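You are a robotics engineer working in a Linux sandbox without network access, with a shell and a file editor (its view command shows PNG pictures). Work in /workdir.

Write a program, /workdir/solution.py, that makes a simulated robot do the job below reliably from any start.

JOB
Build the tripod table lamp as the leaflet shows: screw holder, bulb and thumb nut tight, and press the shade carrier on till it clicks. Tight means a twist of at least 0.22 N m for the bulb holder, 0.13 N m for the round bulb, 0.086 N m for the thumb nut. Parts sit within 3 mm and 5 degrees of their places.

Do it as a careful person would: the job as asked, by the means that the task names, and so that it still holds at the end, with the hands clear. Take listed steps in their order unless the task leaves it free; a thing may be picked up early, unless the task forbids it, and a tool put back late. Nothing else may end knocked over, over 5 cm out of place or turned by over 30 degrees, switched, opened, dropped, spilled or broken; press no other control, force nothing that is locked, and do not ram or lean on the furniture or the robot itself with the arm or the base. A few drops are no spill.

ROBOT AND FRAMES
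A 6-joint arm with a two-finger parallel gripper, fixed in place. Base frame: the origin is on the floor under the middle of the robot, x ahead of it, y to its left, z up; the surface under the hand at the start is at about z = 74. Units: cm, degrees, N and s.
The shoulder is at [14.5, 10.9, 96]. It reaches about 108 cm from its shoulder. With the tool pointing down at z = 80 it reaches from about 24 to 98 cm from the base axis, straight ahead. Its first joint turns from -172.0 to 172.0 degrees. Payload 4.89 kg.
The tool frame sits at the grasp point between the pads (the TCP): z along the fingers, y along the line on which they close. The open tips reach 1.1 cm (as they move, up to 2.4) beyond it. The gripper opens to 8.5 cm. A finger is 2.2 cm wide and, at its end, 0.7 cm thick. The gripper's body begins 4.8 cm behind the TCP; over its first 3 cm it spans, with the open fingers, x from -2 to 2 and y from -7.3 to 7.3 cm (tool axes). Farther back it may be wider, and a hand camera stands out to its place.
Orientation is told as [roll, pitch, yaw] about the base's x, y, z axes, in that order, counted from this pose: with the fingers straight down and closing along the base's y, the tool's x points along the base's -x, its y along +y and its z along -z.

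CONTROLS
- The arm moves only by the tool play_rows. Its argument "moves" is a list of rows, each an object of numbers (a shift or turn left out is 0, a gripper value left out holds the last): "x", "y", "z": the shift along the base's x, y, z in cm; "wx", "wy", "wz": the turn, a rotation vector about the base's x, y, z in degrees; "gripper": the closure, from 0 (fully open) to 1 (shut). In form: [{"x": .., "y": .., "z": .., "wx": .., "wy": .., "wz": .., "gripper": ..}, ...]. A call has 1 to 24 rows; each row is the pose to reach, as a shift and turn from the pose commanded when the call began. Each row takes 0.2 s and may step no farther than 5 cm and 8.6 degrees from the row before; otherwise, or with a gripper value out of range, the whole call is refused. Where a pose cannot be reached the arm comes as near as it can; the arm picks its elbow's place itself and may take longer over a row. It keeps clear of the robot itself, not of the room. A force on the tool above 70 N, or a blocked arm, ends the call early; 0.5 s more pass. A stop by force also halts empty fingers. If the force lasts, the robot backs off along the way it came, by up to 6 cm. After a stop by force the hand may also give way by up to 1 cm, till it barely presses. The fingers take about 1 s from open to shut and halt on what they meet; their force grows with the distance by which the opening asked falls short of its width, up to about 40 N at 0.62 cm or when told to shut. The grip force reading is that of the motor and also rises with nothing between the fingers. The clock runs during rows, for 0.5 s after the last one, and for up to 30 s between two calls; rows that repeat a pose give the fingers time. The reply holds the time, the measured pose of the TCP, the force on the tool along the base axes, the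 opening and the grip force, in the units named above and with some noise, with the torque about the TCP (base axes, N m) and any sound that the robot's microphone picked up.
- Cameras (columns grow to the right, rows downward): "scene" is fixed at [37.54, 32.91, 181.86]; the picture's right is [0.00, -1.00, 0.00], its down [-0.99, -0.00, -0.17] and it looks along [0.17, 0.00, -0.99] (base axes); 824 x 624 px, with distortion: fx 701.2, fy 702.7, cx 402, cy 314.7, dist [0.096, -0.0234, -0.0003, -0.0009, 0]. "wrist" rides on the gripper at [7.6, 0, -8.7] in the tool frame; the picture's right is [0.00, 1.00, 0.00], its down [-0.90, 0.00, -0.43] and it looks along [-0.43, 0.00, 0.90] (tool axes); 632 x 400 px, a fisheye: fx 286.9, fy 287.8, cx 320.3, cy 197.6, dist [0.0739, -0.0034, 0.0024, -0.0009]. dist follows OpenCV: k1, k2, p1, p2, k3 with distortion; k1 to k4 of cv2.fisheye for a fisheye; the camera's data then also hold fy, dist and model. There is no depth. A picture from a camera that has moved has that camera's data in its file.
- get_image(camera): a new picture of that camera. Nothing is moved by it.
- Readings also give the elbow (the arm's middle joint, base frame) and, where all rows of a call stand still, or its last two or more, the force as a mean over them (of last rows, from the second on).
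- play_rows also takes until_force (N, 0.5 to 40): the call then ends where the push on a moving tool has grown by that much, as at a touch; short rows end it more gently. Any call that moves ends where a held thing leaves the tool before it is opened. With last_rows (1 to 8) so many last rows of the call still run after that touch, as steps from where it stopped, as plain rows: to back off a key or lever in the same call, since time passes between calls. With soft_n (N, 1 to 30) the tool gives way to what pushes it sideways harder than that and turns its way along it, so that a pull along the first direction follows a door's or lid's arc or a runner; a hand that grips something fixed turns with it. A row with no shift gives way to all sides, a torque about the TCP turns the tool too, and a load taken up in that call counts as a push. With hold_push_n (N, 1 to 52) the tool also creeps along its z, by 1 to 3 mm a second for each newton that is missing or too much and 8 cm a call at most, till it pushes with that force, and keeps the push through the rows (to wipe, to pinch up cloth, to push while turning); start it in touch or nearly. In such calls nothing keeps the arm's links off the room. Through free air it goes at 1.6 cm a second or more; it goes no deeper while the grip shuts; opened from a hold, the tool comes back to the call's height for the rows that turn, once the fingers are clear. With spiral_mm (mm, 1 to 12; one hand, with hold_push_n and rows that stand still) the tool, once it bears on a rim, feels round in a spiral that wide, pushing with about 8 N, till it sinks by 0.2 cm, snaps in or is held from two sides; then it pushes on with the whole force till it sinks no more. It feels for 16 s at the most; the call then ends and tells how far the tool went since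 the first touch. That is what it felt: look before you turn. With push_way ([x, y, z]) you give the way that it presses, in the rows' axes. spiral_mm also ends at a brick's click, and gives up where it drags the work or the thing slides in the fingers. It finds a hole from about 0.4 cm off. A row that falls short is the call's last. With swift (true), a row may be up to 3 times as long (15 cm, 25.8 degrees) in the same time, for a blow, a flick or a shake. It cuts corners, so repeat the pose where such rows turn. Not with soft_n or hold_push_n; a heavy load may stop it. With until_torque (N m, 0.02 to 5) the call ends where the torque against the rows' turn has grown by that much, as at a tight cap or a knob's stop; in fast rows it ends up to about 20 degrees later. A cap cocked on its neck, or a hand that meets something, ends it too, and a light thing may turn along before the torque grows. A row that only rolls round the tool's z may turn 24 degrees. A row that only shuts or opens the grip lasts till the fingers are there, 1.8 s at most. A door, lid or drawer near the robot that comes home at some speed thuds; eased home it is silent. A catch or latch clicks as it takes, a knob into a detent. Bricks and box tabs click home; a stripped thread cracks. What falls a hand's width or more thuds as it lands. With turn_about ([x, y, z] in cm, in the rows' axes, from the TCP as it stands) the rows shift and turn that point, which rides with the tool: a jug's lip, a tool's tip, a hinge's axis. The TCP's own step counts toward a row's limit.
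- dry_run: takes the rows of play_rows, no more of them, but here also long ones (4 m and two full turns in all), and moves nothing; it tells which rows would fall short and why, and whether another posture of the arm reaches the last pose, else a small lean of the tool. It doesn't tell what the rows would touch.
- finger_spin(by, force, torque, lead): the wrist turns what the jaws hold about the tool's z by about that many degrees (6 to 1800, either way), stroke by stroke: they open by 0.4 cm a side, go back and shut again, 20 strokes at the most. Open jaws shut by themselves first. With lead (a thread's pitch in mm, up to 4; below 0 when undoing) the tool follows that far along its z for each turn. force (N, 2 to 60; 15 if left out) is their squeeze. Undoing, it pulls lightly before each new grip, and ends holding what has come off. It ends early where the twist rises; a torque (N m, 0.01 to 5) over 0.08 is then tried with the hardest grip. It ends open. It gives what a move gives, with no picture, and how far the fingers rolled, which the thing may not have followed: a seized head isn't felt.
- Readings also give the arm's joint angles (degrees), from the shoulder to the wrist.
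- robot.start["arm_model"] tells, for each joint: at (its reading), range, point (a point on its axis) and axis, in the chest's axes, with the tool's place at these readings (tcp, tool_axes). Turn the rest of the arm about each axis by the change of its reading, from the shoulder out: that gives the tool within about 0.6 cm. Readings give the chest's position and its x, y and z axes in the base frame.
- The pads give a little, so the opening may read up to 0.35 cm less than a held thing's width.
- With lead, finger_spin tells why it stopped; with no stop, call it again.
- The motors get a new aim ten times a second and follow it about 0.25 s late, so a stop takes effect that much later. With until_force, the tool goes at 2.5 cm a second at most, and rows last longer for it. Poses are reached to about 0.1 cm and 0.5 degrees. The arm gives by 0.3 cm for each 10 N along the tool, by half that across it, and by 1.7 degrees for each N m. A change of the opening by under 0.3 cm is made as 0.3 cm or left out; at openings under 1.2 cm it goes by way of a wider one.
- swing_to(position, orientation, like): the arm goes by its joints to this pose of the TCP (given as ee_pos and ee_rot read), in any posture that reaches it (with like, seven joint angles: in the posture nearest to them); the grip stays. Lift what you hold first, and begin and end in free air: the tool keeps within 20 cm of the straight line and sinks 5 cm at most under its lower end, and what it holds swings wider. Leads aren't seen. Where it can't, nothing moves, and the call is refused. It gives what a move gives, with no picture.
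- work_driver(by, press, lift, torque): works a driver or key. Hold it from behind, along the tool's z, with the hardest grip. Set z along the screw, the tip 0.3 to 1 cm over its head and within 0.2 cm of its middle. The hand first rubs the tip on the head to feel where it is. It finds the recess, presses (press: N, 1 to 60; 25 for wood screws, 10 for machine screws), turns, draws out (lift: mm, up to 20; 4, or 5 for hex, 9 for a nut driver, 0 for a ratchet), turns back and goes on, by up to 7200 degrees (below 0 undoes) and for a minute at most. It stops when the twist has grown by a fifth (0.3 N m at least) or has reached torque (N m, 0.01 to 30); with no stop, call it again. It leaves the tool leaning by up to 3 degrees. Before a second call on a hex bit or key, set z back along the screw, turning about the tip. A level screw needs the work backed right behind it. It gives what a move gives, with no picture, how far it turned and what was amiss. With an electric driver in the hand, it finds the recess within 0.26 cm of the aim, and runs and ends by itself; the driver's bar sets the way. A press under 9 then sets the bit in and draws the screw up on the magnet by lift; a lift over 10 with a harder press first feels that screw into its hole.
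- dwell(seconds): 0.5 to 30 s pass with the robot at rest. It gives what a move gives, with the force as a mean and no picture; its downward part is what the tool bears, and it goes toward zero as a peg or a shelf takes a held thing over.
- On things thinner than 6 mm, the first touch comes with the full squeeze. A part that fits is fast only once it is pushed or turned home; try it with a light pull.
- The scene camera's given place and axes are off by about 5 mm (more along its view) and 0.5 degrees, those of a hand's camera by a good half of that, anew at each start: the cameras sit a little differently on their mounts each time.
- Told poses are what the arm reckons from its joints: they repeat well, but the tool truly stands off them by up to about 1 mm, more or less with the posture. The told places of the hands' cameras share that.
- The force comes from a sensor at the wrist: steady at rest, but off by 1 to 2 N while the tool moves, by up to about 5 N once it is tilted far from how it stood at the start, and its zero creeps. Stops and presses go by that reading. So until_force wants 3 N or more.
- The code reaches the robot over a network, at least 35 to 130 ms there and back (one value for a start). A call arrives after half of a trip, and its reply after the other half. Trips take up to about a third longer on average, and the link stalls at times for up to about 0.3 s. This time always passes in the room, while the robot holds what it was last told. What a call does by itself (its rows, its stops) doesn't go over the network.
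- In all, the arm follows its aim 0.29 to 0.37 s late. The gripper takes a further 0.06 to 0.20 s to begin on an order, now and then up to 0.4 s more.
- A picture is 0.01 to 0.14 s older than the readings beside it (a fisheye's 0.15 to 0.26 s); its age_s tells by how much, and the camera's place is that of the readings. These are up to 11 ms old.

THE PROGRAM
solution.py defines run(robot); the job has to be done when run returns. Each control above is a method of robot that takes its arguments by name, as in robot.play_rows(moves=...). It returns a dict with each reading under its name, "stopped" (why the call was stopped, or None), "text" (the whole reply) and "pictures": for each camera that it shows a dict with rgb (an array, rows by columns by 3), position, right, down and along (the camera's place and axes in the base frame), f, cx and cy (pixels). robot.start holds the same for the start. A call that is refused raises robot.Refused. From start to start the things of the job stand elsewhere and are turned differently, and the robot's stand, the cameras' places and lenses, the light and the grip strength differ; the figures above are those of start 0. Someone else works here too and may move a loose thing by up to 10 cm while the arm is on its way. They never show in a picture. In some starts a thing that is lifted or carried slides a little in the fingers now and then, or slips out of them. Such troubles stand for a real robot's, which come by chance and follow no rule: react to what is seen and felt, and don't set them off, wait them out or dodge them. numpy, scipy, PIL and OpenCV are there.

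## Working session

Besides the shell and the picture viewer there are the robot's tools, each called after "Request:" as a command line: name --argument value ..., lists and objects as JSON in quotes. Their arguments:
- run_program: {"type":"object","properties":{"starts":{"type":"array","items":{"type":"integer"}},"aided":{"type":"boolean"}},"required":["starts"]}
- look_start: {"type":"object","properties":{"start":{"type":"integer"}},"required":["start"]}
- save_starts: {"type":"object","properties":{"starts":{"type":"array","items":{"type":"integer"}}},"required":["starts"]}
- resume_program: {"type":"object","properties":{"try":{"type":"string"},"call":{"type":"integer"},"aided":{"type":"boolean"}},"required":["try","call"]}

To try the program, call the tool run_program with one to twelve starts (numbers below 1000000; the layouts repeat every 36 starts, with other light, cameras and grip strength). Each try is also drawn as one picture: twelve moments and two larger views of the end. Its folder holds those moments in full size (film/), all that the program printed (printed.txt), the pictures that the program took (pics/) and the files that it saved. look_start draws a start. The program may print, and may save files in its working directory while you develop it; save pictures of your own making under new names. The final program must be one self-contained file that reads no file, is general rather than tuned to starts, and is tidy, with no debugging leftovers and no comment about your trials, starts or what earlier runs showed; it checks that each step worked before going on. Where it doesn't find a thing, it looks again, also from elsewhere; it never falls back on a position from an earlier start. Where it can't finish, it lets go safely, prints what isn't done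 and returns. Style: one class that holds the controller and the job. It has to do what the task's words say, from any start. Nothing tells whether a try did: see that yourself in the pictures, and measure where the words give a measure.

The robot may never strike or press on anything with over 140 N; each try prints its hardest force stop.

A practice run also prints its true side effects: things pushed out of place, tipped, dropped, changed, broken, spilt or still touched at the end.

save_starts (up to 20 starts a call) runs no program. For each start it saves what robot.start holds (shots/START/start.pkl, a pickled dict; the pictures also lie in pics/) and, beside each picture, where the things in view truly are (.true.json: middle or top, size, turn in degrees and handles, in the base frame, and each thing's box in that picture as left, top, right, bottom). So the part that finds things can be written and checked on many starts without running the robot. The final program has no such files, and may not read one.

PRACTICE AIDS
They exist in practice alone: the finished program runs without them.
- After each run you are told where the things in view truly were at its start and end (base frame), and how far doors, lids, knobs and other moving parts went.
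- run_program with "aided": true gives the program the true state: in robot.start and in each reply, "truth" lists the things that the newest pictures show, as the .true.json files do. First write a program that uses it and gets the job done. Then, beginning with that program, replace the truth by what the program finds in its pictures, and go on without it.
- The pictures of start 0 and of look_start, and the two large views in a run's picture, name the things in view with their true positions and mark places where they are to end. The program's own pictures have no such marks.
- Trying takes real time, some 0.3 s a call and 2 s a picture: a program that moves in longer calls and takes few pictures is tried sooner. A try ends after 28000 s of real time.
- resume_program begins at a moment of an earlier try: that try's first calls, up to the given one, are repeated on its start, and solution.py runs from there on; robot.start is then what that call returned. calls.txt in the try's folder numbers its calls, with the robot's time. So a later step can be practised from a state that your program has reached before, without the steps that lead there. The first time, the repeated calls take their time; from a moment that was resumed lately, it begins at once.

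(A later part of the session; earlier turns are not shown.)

```bash
cd /workdir && sed -n 1,330p src/c_vision.py
```

```text
# ---------------------------------------------------------------- pictures

FIELD_OF_VIEW = np.radians(62)
AREA = np.array([(-32.0, -52.0), (118.0, 112.0)])
LOWEST, TALLEST, LEAFLET_SLOPE = 7.5, 28.0, 1.85
GLIMPSED, SEEN, FOUND, SURE = 0.33, 0.42, 0.55, 0.72
CAMERA_PLACE, MOUNT_SLACK = np.array([7.6, 0, -8.7]), (0.5, 0.5, 0.5, 0.4, 0.4, 0.4)
SLICE_CELL, SLICE_HEIGHTS = 0.4, (0.7, 1.3, 2.0, 2.7, 3.4, 5.1, 9.6)


def make_view(picture, tool, gap):
    u, _, v = np.linalg.svd(np.column_stack([picture[k] for k in ("right", "down", "along")]))
    return dict(rgb=np.asarray(picture["rgb"], np.uint8), told=frame(u @ v, picture["position"]), tool=tool, gap=gap,
                focal=np.array([picture["f"], picture["fy"]]), middle=np.array([picture["cx"], picture["cy"]]),
                bend=np.r_[np.array(picture["dist"])[::-1], 1.0])


def project(view, points):
    """Fisheye pixels of points in the base frame."""
    p = (points - view["pose"][:3, 3]) @ view["pose"][:3, :3]
    radius = np.maximum(np.hypot(p[..., 0], p[..., 1]), 1e-9)
    off_axis = np.arctan2(radius, p[..., 2])
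    return p[..., :2] * (off_axis * np.polyval(view["bend"], off_axis ** 2) / radius)[..., None] * view["focal"] + view["middle"]


def sample(image, pixels, interpolation=cv2.INTER_LINEAR):
    """Values of an image at a 2-D array of pixels; zero outside it."""
    return cv2.remap(image, pixels.astype(np.float32), None, interpolation)


def blot(view, mask, spheres):
    """Clears the pixels of a mask that spheres cover."""
    local = apply(inverse(view["pose"]), spheres[:, :3])
    ranges = np.linalg.norm(local, axis=1)
    ahead = (ranges > 1.3 * spheres[:, 3]) & (local[:, 2] > 0.2 * ranges)
    sizes = 1.15 * view["focal"][0] * np.arcsin(spheres[ahead, 3] / ranges[ahead])
    for pixel, size in zip(project(view, spheres[ahead, :3]), sizes):
        cv2.circle(mask, (int(pixel[0]), int(pixel[1])), int(size) + 2, 0, -1)
    return mask


def aim(view, mount, doubt=0.1):
    """Sets a view's camera pose from the mount's correction and masks the hand in it."""
    view["pose"] = view["told"] @ mount
    mask = np.zeros(view["rgb"].shape[:2], np.uint8)
    rim = view["focal"][0] * FIELD_OF_VIEW * np.polyval(view["bend"], FIELD_OF_VIEW ** 2)
    cv2.circle(mask, tuple(int(c) for c in view["middle"]), int(rim), 1, -1)
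    mask[:3] = mask[-3:] = mask[:, :3] = mask[:, -3:] = 0
    hand = hand_spheres(round(view["gap"], 1))
    hand = hand[hand[:, 2] > -9]
    view["mask"] = blot(view, mask, np.c_[apply(view["tool"], hand[:, :3]), hand[:, 3] + doubt])


def table_colour(views, level):
    """The table's colour: what most of the surface within the arm's reach shows."""
    spots = np.array([[heading(b) * r + Z * level for b in range(0, 60)] for r in range(40, 80)])
    colours = np.vstack([sample(v["rgb"], project(v, spots))[sample(v["mask"], project(v, spots)) > 0] for v in views]) * 1.0
    warmth = (colours[:, 0] - colours[:, 2]) / (colours.sum(1) + 30)
    return np.median(colours[warmth < np.percentile(warmth, 50)], axis=0)


def develop(view, table):
    """Adds the lightness and warmth channels, in which the table is neutral grey, and tells golden from red."""
    rgb = view["rgb"] / table.astype(np.float32)
    light, red = rgb.mean(2), rgb[..., 0] - rgb[..., 2]
    view["channels"] = np.dstack([light, red / np.sqrt(light + 0.08)])
    view["golden"] = cv2.GaussianBlur(rgb[..., 1] - rgb[..., 2] - 0.28 * red, None, 1.0) > 0


def outline_in(view, thing, others):
    """The part of a thing's contour that neither it, nor the hand, nor other things hide."""
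    eye = view["pose"][:3, 3]
    local, tangents, weights = contour(thing, eye)
    points = apply(thing["pose"], local)
    seen = sample(view["mask"], project(view, points)[None], cv2.INTER_NEAREST)[0] > 0
    steps = np.r_[0.15, 0.3, np.arange(0.5, min(55, np.linalg.norm(centre(thing) - eye) + 8), 0.4)]
    rays = (points[seen, None] + unit(eye - points[seen])[:, None] * steps[:, None]).reshape(-1, 3)
    limits = np.tile(np.minimum(0.03 * steps, 0.1) - 0.05, seen.sum())
    hidden = part_distance(thing, rays, 0.05) < limits
    sight = unit(eye - centre(thing))
    for other in others:
        reach = sum(np.linalg.norm(part_box(t["kind"])[1]) for t in (thing, other))
        if other is not thing and np.linalg.norm(np.cross(centre(other) - centre(thing), sight)) < reach:
            hidden |= part_distance(other, rays, 0.15) < 0.15
    seen[seen] = ~hidden.reshape(-1, len(steps)).any(1)
    return local[seen], tangents[seen], weights[seen]


def find_edges(view, pixels, normals, weights, reach):
    """Offset and strength of the best edge across each contour point, within `reach` pixels."""
    steps = np.arange(-np.ceil(reach) - 1.5, np.ceil(reach) + 1.6, 0.5)
    lines = pixels[:, None] + normals[:, None] * steps[:, None]
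    along = (normals[:, ::-1] * [1, -1])[:, None]
    profile = sum(sample(view["channels"], lines + k * along, cv2.INTER_CUBIC) for k in (-1, 0, 1)) / 3
    slope = 2 * np.linalg.norm(ndimage.gaussian_filter1d(profile, 1.4, axis=1, order=1) * weights[:, None], axis=2)
    peaks = (slope[:, 1:-1] >= slope[:, 2:]) & (slope[:, 1:-1] >= slope[:, :-2])
    merit = np.minimum(slope[:, 1:-1], 0.2) * peaks * np.exp(-(steps[1:-1] / reach) ** 2)
    best, rows = merit.argmax(1) + 1, np.arange(len(pixels))
    a, b, c = (slope[rows, best + k] for k in (-1, 0, 1))
    offsets = steps[best] + 0.5 * np.clip(0.5 * (a - c) / np.minimum(a - 2 * b + c, -1e-9), -1, 1)
    return offsets, np.clip((b - 0.015) / 0.06, 0, 1) * (merit.max(1) > 0)


def compare(view, pose, outline, reach):
    """Contour points, how their edge offsets change as they move, the offsets and their strengths."""
    local, tangents, weights = outline
    points = apply(pose, local)
    pixels = project(view, points)
    rates = np.stack([project(view, points + 0.01 * axis) - pixels for axis in (X, Y, Z)], -1) / 0.01
    normals = unit(np.einsum("nij,nj->ni", rates, tangents @ pose[:3, :3].T))[:, ::-1] * [1, -1]
    slopes = np.einsum("ni,nij->nj", normals, rates)
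    reach = max(1.8, reach * np.median(np.linalg.norm(slopes, axis=1)))
    return (points, slopes, *find_edges(view, pixels, normals, weights, reach), reach)


def motion_rates(about, points, slopes):
    """Change of the edge offsets with shifts along and turns about a frame's axes."""
    return np.c_[slopes @ about[:3, :3], np.radians(np.cross(points - about[:3, 3], slopes) @ about[:3, :3])]


def adjust(group, views, about, slack, reaches, others=(), camera=(0,) * 6):
    """Moves a rigid group of things, and the camera on its mount, until contours lie on edges.

    The group may shift along and turn about the axes of the frame `about` by about `slack` (cm, degrees),
    the camera by about `camera`; legs count less, for their play in the sockets. Returns the correction to the mount.
    """
    slack, state = np.r_[slack, camera], np.zeros(12)
    starts, cameras = [thing["pose"] for thing in group], [view["pose"] for view in views]
    for stage, reach in enumerate(reaches):
        if stage % 3 == 0:
            outlines = [(thing, view, outline_in(view, thing, others)) for thing in group for view in views]
        blocks = []
        for thing, view, outline in outlines:
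            if len(outline[0]) >= 5:
                points, slopes, offsets, strengths, pixels = compare(view, thing["pose"], outline, reach)
                rates = np.c_[motion_rates(about, points, slopes), -motion_rates(view["pose"], points, slopes)]
                play = 2.5 if thing["kind"] == "leg" and thing is not group[0] else 1
                trust = strengths * min(1, 25 / len(points)) / (0.3 * play) ** 2
                blocks.append(np.c_[rates * slack, offsets, trust, np.full(len(points), max(0.45, pixels / 4))])
        if not blocks:
            break
        table = np.vstack(blocks)
        rates, (offsets, trust, scale), change = table[:, :-3], table[:, -3:].T, 0 * state
        for _ in range(6):
            weighted = rates.T * trust / (1 + ((rates @ change - offsets) / scale) ** 2)
            change = np.linalg.solve(weighted @ rates + np.eye(12), weighted @ offsets - state)
        state += change
        for thing, start in zip(group, starts):
            thing["pose"] = about @ twist((state * slack)[:6]) @ inverse(about) @ start
        for view, pose in zip(views, cameras):
            view["pose"] = pose @ twist((state * slack)[6:])
    return twist((state * slack)[6:])


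def agreement(thing, view, others=()):
    """Share of a thing's visible contour that lies on edges in a view, and the number of its points."""
    outline = outline_in(view, thing, others)
    if len(outline[0]) < 8:
        return 0.0, 0
    _, slopes, offsets, strengths, _ = compare(view, thing["pose"], outline, 0.12)
    tolerance = np.maximum(0.9, 0.1 * np.linalg.norm(slopes, axis=1))
    return float(np.mean(strengths * np.exp(-(offsets / tolerance) ** 2))), len(offsets)


def score(group, views, others=()):
    """Share of all the things' contour points in all the views that lie on edges."""
    shares, counts = np.array([agreement(thing, view, others) for thing in group for view in views] + [(0, 4)]).T
    return float(shares @ counts / counts.sum())


def best_views(thing, views, most):
    """The nearest views that show a thing's middle."""
    spot = centre(thing)
    showing = [v for v in views if sample(v["mask"], project(v, spot)[None, None], cv2.INTER_NEAREST).any()]
    return sorted(showing, key=lambda v: np.linalg.norm(v["pose"][:3, 3] - spot))[:most]


def resting_slack(thing, shift=1.0, level=0.0):
    """Frame and slack for fitting a thing that rests on the table, or askew on something else."""
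    pose, kind = thing["pose"], thing["kind"]
    if thing.get("askew"):
        return frame(pos=centre(thing)), (shift, shift, shift / 2, 6 * shift, 6 * shift, 10)
    if kind != "leg" and abs(pose[2, 2]) < 0.9:
        axes = turn(Z, bearing(pose[:3, 2]))
        return frame(axes, centre(thing)), (shift, shift, 0.1, 8 * (kind in ("carrier", "shade")), 2, 10)
    rock = 3 * (kind == "shade" and lies(thing))
    return frame(pos=centre(thing)), (shift, shift, level, rock, rock, 10 * (kind in ("foot", "leg", "carrier", "shade")))


def grid(cell, height):
    xs, ys = (np.arange(low, high, cell) for low, high in AREA.T)
    return np.stack([*np.meshgrid(xs, ys, indexing="ij"), np.full((len(xs), len(ys)), height)], -1).astype(np.float32)


def tones(view):
    """How warm, how white, how blue and how tinted like cloth each pixel is, from 0 to 1."""
    light, warmth = cv2.split(view["channels"])
    warm = cv2.GaussianBlur(warmth * np.sqrt(light + 0.08) / (light + 0.15), None, 0.7)
    around = cv2.medianBlur(np.clip(light * 110, 0, 255).astype(np.uint8), 71) / np.float32(110)
    white = np.clip((light / (around + 0.02) - 1.0) / 0.25, 0, 1) * np.clip((0.3 - abs(warm)) / 0.1, 0, 1)
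    return np.dstack([np.clip((warm - 0.2) / 0.3, 0, 1) * view["golden"], white, np.clip((-warm - 0.15) / 0.25, 0, 1),
                      np.clip(1.7 - abs(warm - 0.22) / 0.085, 0, 1)])


def colour_slices(views, level):
    """For each height, how well all views agree that a cell has each of the tones."""
    grids = [grid(SLICE_CELL, level + height) for height in SLICE_HEIGHTS]
    totals = np.zeros((len(grids), *grids[0].shape[:2], 5), np.float32)
    for view in views:
        image = np.dstack([np.log(0.1 + 0.9 * tones(view)), np.ones(view["mask"].shape, np.float32)]) * view["mask"][..., None]
        for total, cells in zip(totals, grids):
            total += sample(image, project(view, cells))
    return np.exp((totals[..., :-1] - 1) / (totals[..., -1:] + 0.43))


def template(kind, rest, surface):
    """For each slice that cuts a resting part's pieces of one surface, a mask that counts their inside up and their
    surroundings down."""
    pieces = [piece for piece in SHAPES[kind] if piece[1] == surface]
    middle = centre(part(kind, rest)) * [1, 1, 0]
    n = int((max(part_box(kind)[1]) + 2.5) / SLICE_CELL)
    cells = np.mgrid[-n:n + 1, -n:n + 1, 0:1].reshape(3, -1).T * SLICE_CELL + middle
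    d = np.array([shape_distance(pieces, apply(inverse(rest), cells + Z * h)) for h in SLICE_HEIGHTS])
    inside = (d < 0.15).reshape(len(d), 2 * n + 1, -1)
    around = ((d > 0.6) & (d < 1.6)).reshape(inside.shape) & inside.any((1, 2))[:, None, None]
    masks = (inside / inside.sum() - around / around.sum()).astype(np.float32)
    return {i: mask for i, mask in enumerate(masks) if mask.any()}


def proposals(kind, slices, level, count, upsets=()):
    """Likely resting poses of a kind of part, best first."""
    found = []
    for rest, period in [*RESTS[kind], *upsets]:
        surface = CLOTH if kind == "shade" and rest is not UPRIGHT else SHAPES[kind][0][1]
        planes = [np.ascontiguousarray(s[..., {WHITE: 1, BLUE: 2, CLOTH: 3}.get(surface, 0)]) for s in slices]
        masks = template(kind, rest, surface)
        best, yaws = np.zeros_like(planes[0]), np.zeros_like(planes[0])
        for yaw in range(0, max(period, 1), 9 if kind in ("leg", "carrier", "shade") else 15):
            fit = 0
            for i, mask in masks.items():
                spin = cv2.getRotationMatrix2D((len(mask) // 2,) * 2, yaw, 1)
                fit = fit + cv2.filter2D(planes[i], -1, cv2.warpAffine(mask, spin, mask.shape))
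            yaws[fit > best], best = yaw, np.maximum(best, fit)
        for i, j in np.argwhere((best == ndimage.maximum_filter(best, 11)) & (best > 0.05)):
            found.append((best[i, j], resting(kind, rest, yaws[i, j], [*(AREA[0] + SLICE_CELL * np.array([i, j])), level])))
    return [thing for _, thing in sorted(found, key=lambda f: -f[0])[:count]]


def face_sockets(foot, views):
    """Turns the foot's frame till its sockets lie on the dark holes."""
    spots = apply(foot["pose"], [[heading(a + b) * SOCKET_RADIUS + Z * FOOT_TOP for a in range(120)] for b in (0, 120, 240)])
    light = sum(np.where(sample(v["mask"], project(v, spots)), sample(v["channels"], project(v, spots))[..., 0], 1) for v in views)
    foot["pose"] = foot["pose"] @ frame(turn(Z, ndimage.gaussian_filter1d(light.sum(0), 4, mode="wrap").argmin()))


def overlaps(a, b, share=0.2):
    """Whether two things would have to share much of their room."""
    if {a["kind"], b["kind"]} == {"bulb", "stand"} and not lies(a) and not lies(b):
        return False
    return max((part_distance(t, placed_spheres(u)[:, :3], 0.2) < 0.2).mean() for t, u in ((a, b), (b, a))) > share


def lookalikes(thing):
    """Other resting poses that show nearly the same outline."""
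    kind, pose = thing["kind"], thing["pose"]
    if kind == "leg":
        along = unit([LEG_OFFSET, 0, -LEG_KINK])
        return [pose @ frame(turn(along, flip), along * slide) for flip in (0, 180) for slide in (-0.9, 0, 0.9)]
    if kind == "bulb" and lies(thing):
        globe = frame(pos=apply(pose, Z * GLOBE_HEIGHT))
        return [globe @ frame(turn(Z, yaw)) @ inverse(globe) @ pose for yaw in range(30, 360, 30)]
    if kind == "carrier" and lies(thing):
        return [pose @ frame(turn(Z, roll)) for roll in (28, -28)]
    period = {"carrier": 180, "shade": 120}.get(kind, 0)
    return [pose @ frame(turn(Z, yaw)) for yaw in range(15, period, 15)]


def bulb_in(stand):
    return part("bulb", shifted(stand["pose"], STAND_FLOOR * Z))


def tried(thing, views, known):
    """Fits a proposed part to the views that show it best; returns its score and the part."""
    near = best_views(thing, views, 5)
    if len(near) < 2:
        return 0.0, thing
    if thing["kind"] == "foot":
        face_sockets(thing, near)
    if thing["kind"] == "stand":
        known = known + [bulb_in(thing)]
    adjust([thing], near, *resting_slack(thing), (0.7, 0.5, 0.35, 0.25, 0.15), known)
    return score([thing], near, known), thing


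def detect(kind, count, views, slices, level, known):
    """Finds up to `count` loose parts of a kind, each checked by its outline in several views."""
    found, least = [], FOUND if SHAPES[kind][0][1] == WHITE else SEEN
    stood = [bulb_in(t) for t in known if (kind, t["kind"]) == ("bulb", "stand")]
    for thing in stood + proposals(kind, slices, level, 30):
        sure = [t for merit, t in found if merit > SURE]
        if len(sure) < count and not any(overlaps(thing, t) for t in known + sure):
            found.append(tried(thing, views, known))
    chosen = []
    for merit, thing in sorted(found, key=lambda f: -f[0]):
        if merit > 0.7 * least and len(chosen) < count and not any(overlaps(thing, t) for t in known + chosen):
            rivals = [tried(part(kind, pose), views, known) for pose in lookalikes(thing)]
            merit, thing = max([(merit, thing)] + rivals, key=lambda f: f[0])
            chosen += [thing] * (merit > least)
    return chosen


def suspects(kind, views, slices, level, known):
    """The few likeliest places, apart from each other, of a part that may lie any way up."""
    guesses = proposals(kind, slices, level, 60, UPSETS.get(kind, ()))
    trials = [tried(thing, views, known) for thing in guesses if not any(overlaps(thing, other, 0.6) for other in known)]
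    chosen = []
    for merit, thing in sorted(trials, key=lambda trial: -trial[0]):
        if merit > 0.22 and all(np.linalg.norm(centre(thing) - centre(other)) > 4 for other in chosen):
            chosen.append(thing)
    return chosen[:4]


def propped(thing, level):
    """Ways in which a part may lie askew, with one side or all of it on something low."""
    kind, middle = thing["kind"], centre(thing)
    along = thing["pose"][:3, :3] @ [-0.37 * (kind == "leg"), 0, 1]
    for tilt, side in itertools.product((9, 18), (0, 180) if kind == "leg" else (0, 90, 180, 270)):
        pose = frame(turn(heading(bearing(along) + 90 + side), tilt), middle) @ shifted(thing["pose"], -middle)
        yield dict(part(kind, shifted(pose, (level - placed_spheres(part(kind, pose))[:, 2].min()) * Z)), askew=True)
    for height in (2 * LEG_THICK, FOOT_TOP):
```

```bash
cd /workdir && sed -n 331,470p src/c_vision.py; cat src/d_arm.py
```

```text
        yield dict(part(kind, shifted(thing["pose"], height * Z)), askew=True)


def hole_evidence(thing, views):
    """Above zero if a part's holes show dark where they face the camera, below zero if they don't."""
    contrasts = []
    for (piece, _, ring), view in itertools.product(SHAPES[thing["kind"]], views):
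        middle = ring.mean(0)
        if piece == "mark" and unit(apply(inverse(thing["pose"]), view["pose"][:3, 3]) - middle)[2] * np.sign(middle[2] - 0.1) > 0.35:
            rings = apply(thing["pose"], [middle + size * (ring - middle) for size in (0.4, 1.8)])
            inside, outside = sample(view["channels"], project(view, rings))[..., 0].mean(1)
            contrasts.append(0.85 - inside / max(outside, 0.05))
    return 0.25 * np.clip(np.mean(contrasts or [0]), -0.5, 0.5)


def identify(guess, views, known, level):
    """The way of lying, at about a guess's place, that suits the views best: its score and the part."""
    kind, spot = guess["kind"], [*centre(guess)[:2], level]
    things = [resting(kind, rest, yaw, spot) for rest, period in RESTS[kind] + UPSETS.get(kind, [])
              for yaw in range(0, max(period, 1), 15 if kind in ("leg", "carrier", "shade") else 30)]
    trials = sorted((tried(thing, views, known) for thing in [guess] + things), key=lambda trial: -trial[0])
    trials += [tried(part(kind, pose), views, known) for pose in lookalikes(trials[0][1])]
    if max(merit for merit, _ in trials) < SURE:
        askew = [tried(thing, views, known) for _, flat in trials[:5] for thing in propped(flat, level)]
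        trials += [(merit - 0.08, thing) for merit, thing in askew]
    return max(((merit + hole_evidence(thing, views), thing) for merit, thing in trials
                if not any(overlaps(thing, other) for other in known)), key=lambda trial: trial[0], default=(0, guess))


def perched(kind, seat, views, known, level):
    """The best fit, with its score, of a part that has fallen onto its seat; the shade may also hang lower round the lamp."""
    poses = [seat]
    for height, azimuth in itertools.product(np.arange(6.7, 24, 3.3), range(0, 360, 45)) if kind == "shade" else ():
        middle = [*seat[:2, 3], level + height] + 1.8 * heading(azimuth)
        poses.append(frame(turn(Z, azimuth) @ turn(Y, 18), middle) @ frame(pos=-part_box(kind)[0]))
    things = [dict(part(kind, pose), askew=True) for pose in poses]
    for thing in things[1:]:
        adjust([thing], best_views(thing, views, 5), *resting_slack(thing, 2), (2, 1.4, 1), known)
    _, best = max((tried(thing, views, known) for thing in things), key=lambda trial: trial[0])
    return max((tried(dict(best, pose=pose), views, known) for pose in [best["pose"], *lookalikes(best)]), key=lambda trial: trial[0])


def bare_table(view):
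    """Pixels that show bare table: wide, smooth, grey regions."""
    smooth = cv2.GaussianBlur(view["channels"], None, 1.5) * np.float32([1, 0.7])
    slope = np.sqrt((cv2.Sobel(smooth, -1, 1, 0) ** 2 + cv2.Sobel(smooth, -1, 0, 1) ** 2).sum(2)) / 8
    plain = (slope < 0.019) & (abs(smooth[..., 1]) < 0.1) & (smooth[..., 0] > 0.35) & (view["mask"] > 0)
    plain = cv2.morphologyEx(plain.astype(np.uint8), cv2.MORPH_OPEN, np.ones((3, 3), np.uint8))
    _, labels, stats, _ = cv2.connectedComponentsWithStats(plain, connectivity=4)
    wide = np.flatnonzero(stats[:, cv2.CC_STAT_AREA] > 2500)
    bare = np.isin(labels, wide[wide > 0]).astype(np.uint8)
    return cv2.morphologyEx(cv2.dilate(bare, np.ones((3, 3), np.uint8)), cv2.MORPH_CLOSE, np.ones((5, 5), np.uint8))


def hull(mask):
    corners = cv2.convexHull(np.argwhere(mask)[:, ::-1].astype(np.int32))
    return cv2.fillConvexPoly(np.zeros(mask.shape, np.uint8), corners, 1) > 0


def rectangle(mask):
    corners = cv2.boxPoints(cv2.minAreaRect(np.argwhere(mask)[:, ::-1].astype(np.int32)))
    return cv2.fillConvexPoly(np.zeros(mask.shape, np.uint8), corners.round().astype(np.int32), 1) > 0


def pieces_of(mask, least):
    """A mask without its connected pieces of less than `least` cells."""
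    labels, _ = ndimage.label(mask)
    return mask & (np.bincount(labels.ravel())[labels] >= least)


def distances_to(thing, spots):
    """Distances of spots from a thing, as seen from above."""
    return KDTree(placed_spheres(thing)[:, :2]).query(spots[..., :2])[0]


def lean_back(heights, base):
    """Lowers the front of leaflets: tall things that lean away from a long, straight edge facing the robot."""
    labels, _ = ndimage.label(pieces_of(heights > 0.5 * TALLEST, 200))
    for label in range(1, labels.max() + 1):
        footprint = ndimage.binary_dilation(labels == label, iterations=10, mask=heights > 0)
        cells, edges = np.argwhere(footprint) + AREA[0] - base[:2], []
        for back in bearing(cells.mean(0)) + np.arange(-45, 45.0):
            depths = cells @ heading(back)[:2]
            fronts = np.arange(depths.min(), depths.max(), 0.25)
            before, at, behind = (np.searchsorted(np.sort(depths), fronts + k) for k in (-2, 0, 2))
            lengths = (behind - 2 * at + before) / 2
            edges.append((lengths.max(), depths - fronts[lengths.argmax()]))
        length, depths = max(edges, key=lambda edge: edge[0])
        if length > 32:
            slope = np.where(depths > -1.5, np.maximum(2.0, LEAFLET_SLOPE * (depths + 1)), TALLEST)
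            heights[footprint] = np.minimum(heights[footprint], slope)


def obstacle_heights(views, known, level, base):
    """Heights of all that isn't a known part, and where the table is bare, in cells of 1 cm.

    A spot is free down to the lowest line of sight that passes over it to bare table. Beyond the
    table's outline and the robot's own surroundings stand walls.
    """
    ground = grid(1.0, level)
    votes = []
    for view in views:
        usable = view["mask"].copy()
        for thing in known:
            blot(view, usable, placed_spheres(thing) + [0, 0, 0, 0.4])
        votes.append(sample(np.dstack([bare_table(view) * usable, usable]).astype(np.float32), project(view, ground)))
    bare, seen = sum(votes).transpose(2, 0, 1)
    table = pieces_of(bare > 0.45 * np.maximum(seen, 1), 1000)
    if not table.any():
        raise RuntimeError("no table in sight")
    ranges = np.linalg.norm(ground[..., :2] - base[:2], axis=-1)
    outline = hull(table | ndimage.binary_erosion(rectangle(table)) & (ranges > 75))
    for thing in known:
        under = distances_to(thing, ground) < 2.2
        table |= ndimage.binary_fill_holes(under) & outline
    blocked = pieces_of(ndimage.binary_opening(outline & ~table & ((seen > 0.5) | (ranges > 42)), np.ones((2, 2))), 7)
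    heights = np.where(blocked, TALLEST, 0.0)
    for height in np.arange(LOWEST, TALLEST):
        for view, vote in zip(views, votes):
            eye = view["pose"][:3, 3]
            ends = eye[:2] + (ground[..., :2] - eye[:2]) * (eye[2] - level) / max(eye[2] - level - height, 1)
            through = sample(vote[..., 0] * table, (ends - AREA[0])[..., ::-1]) > 0.9
            heights[through] = np.minimum(heights[through], height)
    heights = ndimage.grey_opening(heights, 2)
    lean_back(heights, base)
    heights[~hull(outline | (ranges < 38))] = np.inf
    return heights, outline & ~blocked


def distance_field(heights):
    """Signed distance from the obstacles, in cells of 1 cm above the table."""
    free = heights[..., None] <= np.arange(50)
    return np.where(free, ndimage.distance_transform_edt(free), 1 - ndimage.distance_transform_edt(~free)) - 0.6


# ---------------------------------------------------------------- arm and clearance

BODY_CORNER, BODY_RADIUS, SELF_MARGIN = (14.0, -6.5), 20.0, 3.0


def arm_layout(start):
    """Link lengths and joint ranges, read from the arm's own description."""
    model = start["arm_model"]
    point = np.array(model["point"]) + start["chest position"]
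    tcp = np.array(model["tcp"]) + start["chest position"]
    side = heading(model["at"][0] + 90)
    flat = point - np.outer((point - point[0]) @ side, side)
    return dict(
        base=point[0],
        upper=np.linalg.norm(flat[3] - flat[1]),
        fore=np.linalg.norm(flat[4] - flat[3]),
        link=np.linalg.norm(flat[6] - flat[5] + np.array(model["axis"][6]) * ((flat[5] - flat[6]) @ model["axis"][6])),
        hand=(tcp - point[5]) @ model["axis"][6],
        offset=(point[5] - point[0]) @ side,
        limits=np.delete(np.array(model["range"]), 2, axis=0))


def arm_chain(arm, q):
    """Tool pose at these joint angles, and the corner points of the arm."""
    out, side = heading(q[0]), heading(q[0] + 90)
    a, b, c, d = np.radians([q[1], q[1] + q[2], q[1] + q[2] - q[3], q[4]])
    elbow = arm["base"] + arm["upper"] * (np.sin(a) * out + np.cos(a) * Z)
    first = elbow + arm["fore"] * (np.sin(b) * out + np.cos(b) * Z)
    link = np.cos(c) * out - np.sin(c) * Z
    second = first + arm["offset"] * side
    third = second + arm["link"] * link
    z = np.cos(d) * side - np.sin(d) * (np.sin(c) * out + np.cos(c) * Z)
    x = turn(z, q[5]) @ -link
    tool = frame(np.column_stack([x, np.cross(z, x), z]), third + arm["hand"] * z)
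    return tool, (elbow, first, second, third)


def arm_joints(arm, tool):
    """Joint angles for a tool pose, elbow up and well within all limits, or None."""
    z = tool[:3, 2]
    third = tool[:3, 3] - arm["hand"] * z - arm["base"]
    radius = np.hypot(*third[:2])
    if radius < 1.7 * arm["offset"]:
        return None
    q1 = bearing(third) - np.degrees(np.arcsin(arm["offset"] / radius))
    out, side = heading(q1), heading(q1 + 90)
    pitch = np.arctan2(-z @ out, -z[2])
    link = np.cos(pitch) * out - np.sin(pitch) * Z
    first = third - arm["link"] * link
    reach, rise, a, b = first @ out, first[2], arm["upper"], arm["fore"]
    bend = (reach ** 2 + rise ** 2 - a * a - b * b) / (2 * a * b)
    if not np.cos(np.radians(160)) < bend < np.cos(np.radians(14)):
        return None
    q3 = np.arccos(bend)
    q2 = np.arctan2(reach, rise) - np.arctan2(b * np.sin(q3), a + b * bend)
    q6 = np.arctan2(np.cross(-link, tool[:3, 0]) @ z, -link @ tool[:3, 0])
    q = np.r_[q1, np.degrees([q2, q3, q2 + q3 - pitch, np.arccos(np.clip(z @ side, -1, 1)), q6])]
    inside = np.all(q > arm["limits"][:, 0] + 3) and np.all(q < arm["limits"][:, 1] - 3)
    return q if inside and 15 < q[4] < 143 else None


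def finger_reach(gap):
    """How far the finger tips stand beyond the TCP at this opening."""
    return 1.1 + 5.75 * (np.sqrt(1 - ((gap / 2 - 0.57) / 5.75) ** 2) - 0.765)


def beads(a, b, radius, step=None):
    """A row of spheres (x, y, z, radius) that covers a capsule."""
    n = int(np.ceil(np.linalg.norm(np.subtract(b, a)) / (step or radius))) + 1
    return np.c_[np.linspace(a, b, n), np.full(n, radius)]


@functools.lru_cache(maxsize=None)
def hand_spheres(gap):
    """Spheres that fill the hand, in the tool frame."""
    end, half = finger_reach(gap), gap / 2
    swing = np.radians(40) - np.arcsin((half - 0.57) / 5.75)
    crank = (3.06 + 3.15 * np.cos(swing) + 0.38 * np.sin(swing), -8.35 + 3.15 * np.sin(swing) - 0.38 * np.cos(swing))
    knuckle, hinge = (half + 2.55, end - 5.1), (half + 0.75, end - 4.45)
    links = [((half + 0.38, end - 0.33), (half + 0.38, end - 3.75), 0.38, (-0.77, 0, 0.77)),
             ((half + 0.75, end - 3.5), knuckle, 0.55, (-0.55, 0.55)),
             (knuckle, crank, 0.6, (-0.8, 0.8)),
             (crank, (3.06, -8.35), 0.7, (0,)),
             (hinge, (1.32, -7.75), 0.6, (-1.35, 0, 1.35))]
    rows = [beads((x, s * a[0], a[1]), (x, s * b[0], b[1]), radius, 0.7)
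            for a, b, radius, offsets in links for x in offsets for s in (-1, 1)]
    rows += [beads((0, -1.8, -7.0), (0, 1.8, -7.0), 2.1), beads((0, 0, -10.5), (0, 0, -20), 4.1, 2),
             beads((3, 0, -12), (6.5, 0, -10.7), 1.0), beads((8.2, 0, -10), (8.2, 0, -10), 2.3)]
    rows += [beads((x, y, -8.6), (x, y, -11.2), 1.2) for x in (-4.2, -5.5) for y in (-0.7, 0.7)]
    return np.vstack(rows)


def robot_spheres(arm, q, gap, load=None):
    """Spheres that fill the arm, the hand and its load, and how much nearer the robot may come to itself."""
    tool, (elbow, first, second, third) = arm_chain(arm, q)
    side = second - first
    hand = hand_spheres(round(gap, 1))
    hand = hand if load is None else np.vstack([hand, load])
    hand = np.c_[apply(tool, hand[:, :3]), hand[:, 3]]
    links = np.vstack([beads(arm["base"] + side, elbow + side, 6.0), beads(elbow, first, 5.0)])
    leeway = min((cdist(hand[:, :3], links[:, :3]) - links[:, 3] - hand[:, 3:]).min() - SELF_MARGIN,
                 *((end[:2] - BODY_CORNER).max() for end in (elbow, elbow + side)),
                 *(np.hypot(*(joint - arm["base"])[:2]) - BODY_RADIUS for joint in (first, second, third)))
    return np.vstack([hand, links[4:], beads(first - 0.22 * side, first + 0.22 * side, 7.0, 3), beads(first, second, 5.0, 3),
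                      beads(second - 0.2 * (third - second), third, 4.7, 3),
                      beads(third - 2 * tool[:3, 2], third + 4 * tool[:3, 2], 4.7, 3)]), leeway


def straight(start, end, step):
    """Poses along a straight line, no more than `step` cm and 7 degrees apart."""
    way = difference(start, end)
    n = int(max(np.linalg.norm(way[:3]) / step, np.linalg.norm(way[3:]) / 7)) + 1
    return [moved(start, way * (i + 1) / n) for i in range(n)]


def joint_distance(a, b):
    """The most, in cm, that the tool can travel between two sets of joint angles."""
    return abs(b - a) @ [1.7, 1.5, 1.1, 0.6, 0.6, 0.4]


def joint_steps(a, b):
    """Joint angles from a to b in steps that move the tool by less than a row may."""
    return np.linspace(a, b, int(joint_distance(a, b) / 4) + 2)[1:]


def cheapest_path(lengths, surcharge):
    """Nodes on the cheapest way from node 0 to node 1; a link's surcharge is worked out only when it is wanted."""
    priced = set()
    while True:
        total, before = csgraph.dijkstra(lengths, indices=0, return_predecessors=True)
        if total[1] == np.inf:
            return None
        path = [1]
        while path[0]:
            path.insert(0, before[path[0]])
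        links = list(zip(path, path[1:]))
        unpriced = [link for link in links[-1:] + links if link not in priced]
        if not unpriced:
            return path
        priced.add(unpriced[0])
        lengths[unpriced[0]] += surcharge(*unpriced[0])


def thinned(start, poses):
    """Leaves out the poses that a row of at most 4 cm and 7 degrees can pass over."""
    kept = [start]
    for pose, following in zip(poses, poses[1:]):
        if not alike(kept[-1], following, 4, 6.9):
            kept.append(pose)
    return kept[1:] + poses[-1:]


def backed(tool, distance):
    return shifted(tool, -distance * tool[:3, 2])


def leaning(azimuth, tilt, roll=0):
    """Orientation of a tool that points down, leant towards an azimuth, then rolled."""
    return turn(Z, azimuth) @ turn(Y, -tilt) @ turn(Z, roll) @ TOOL_DOWN
```

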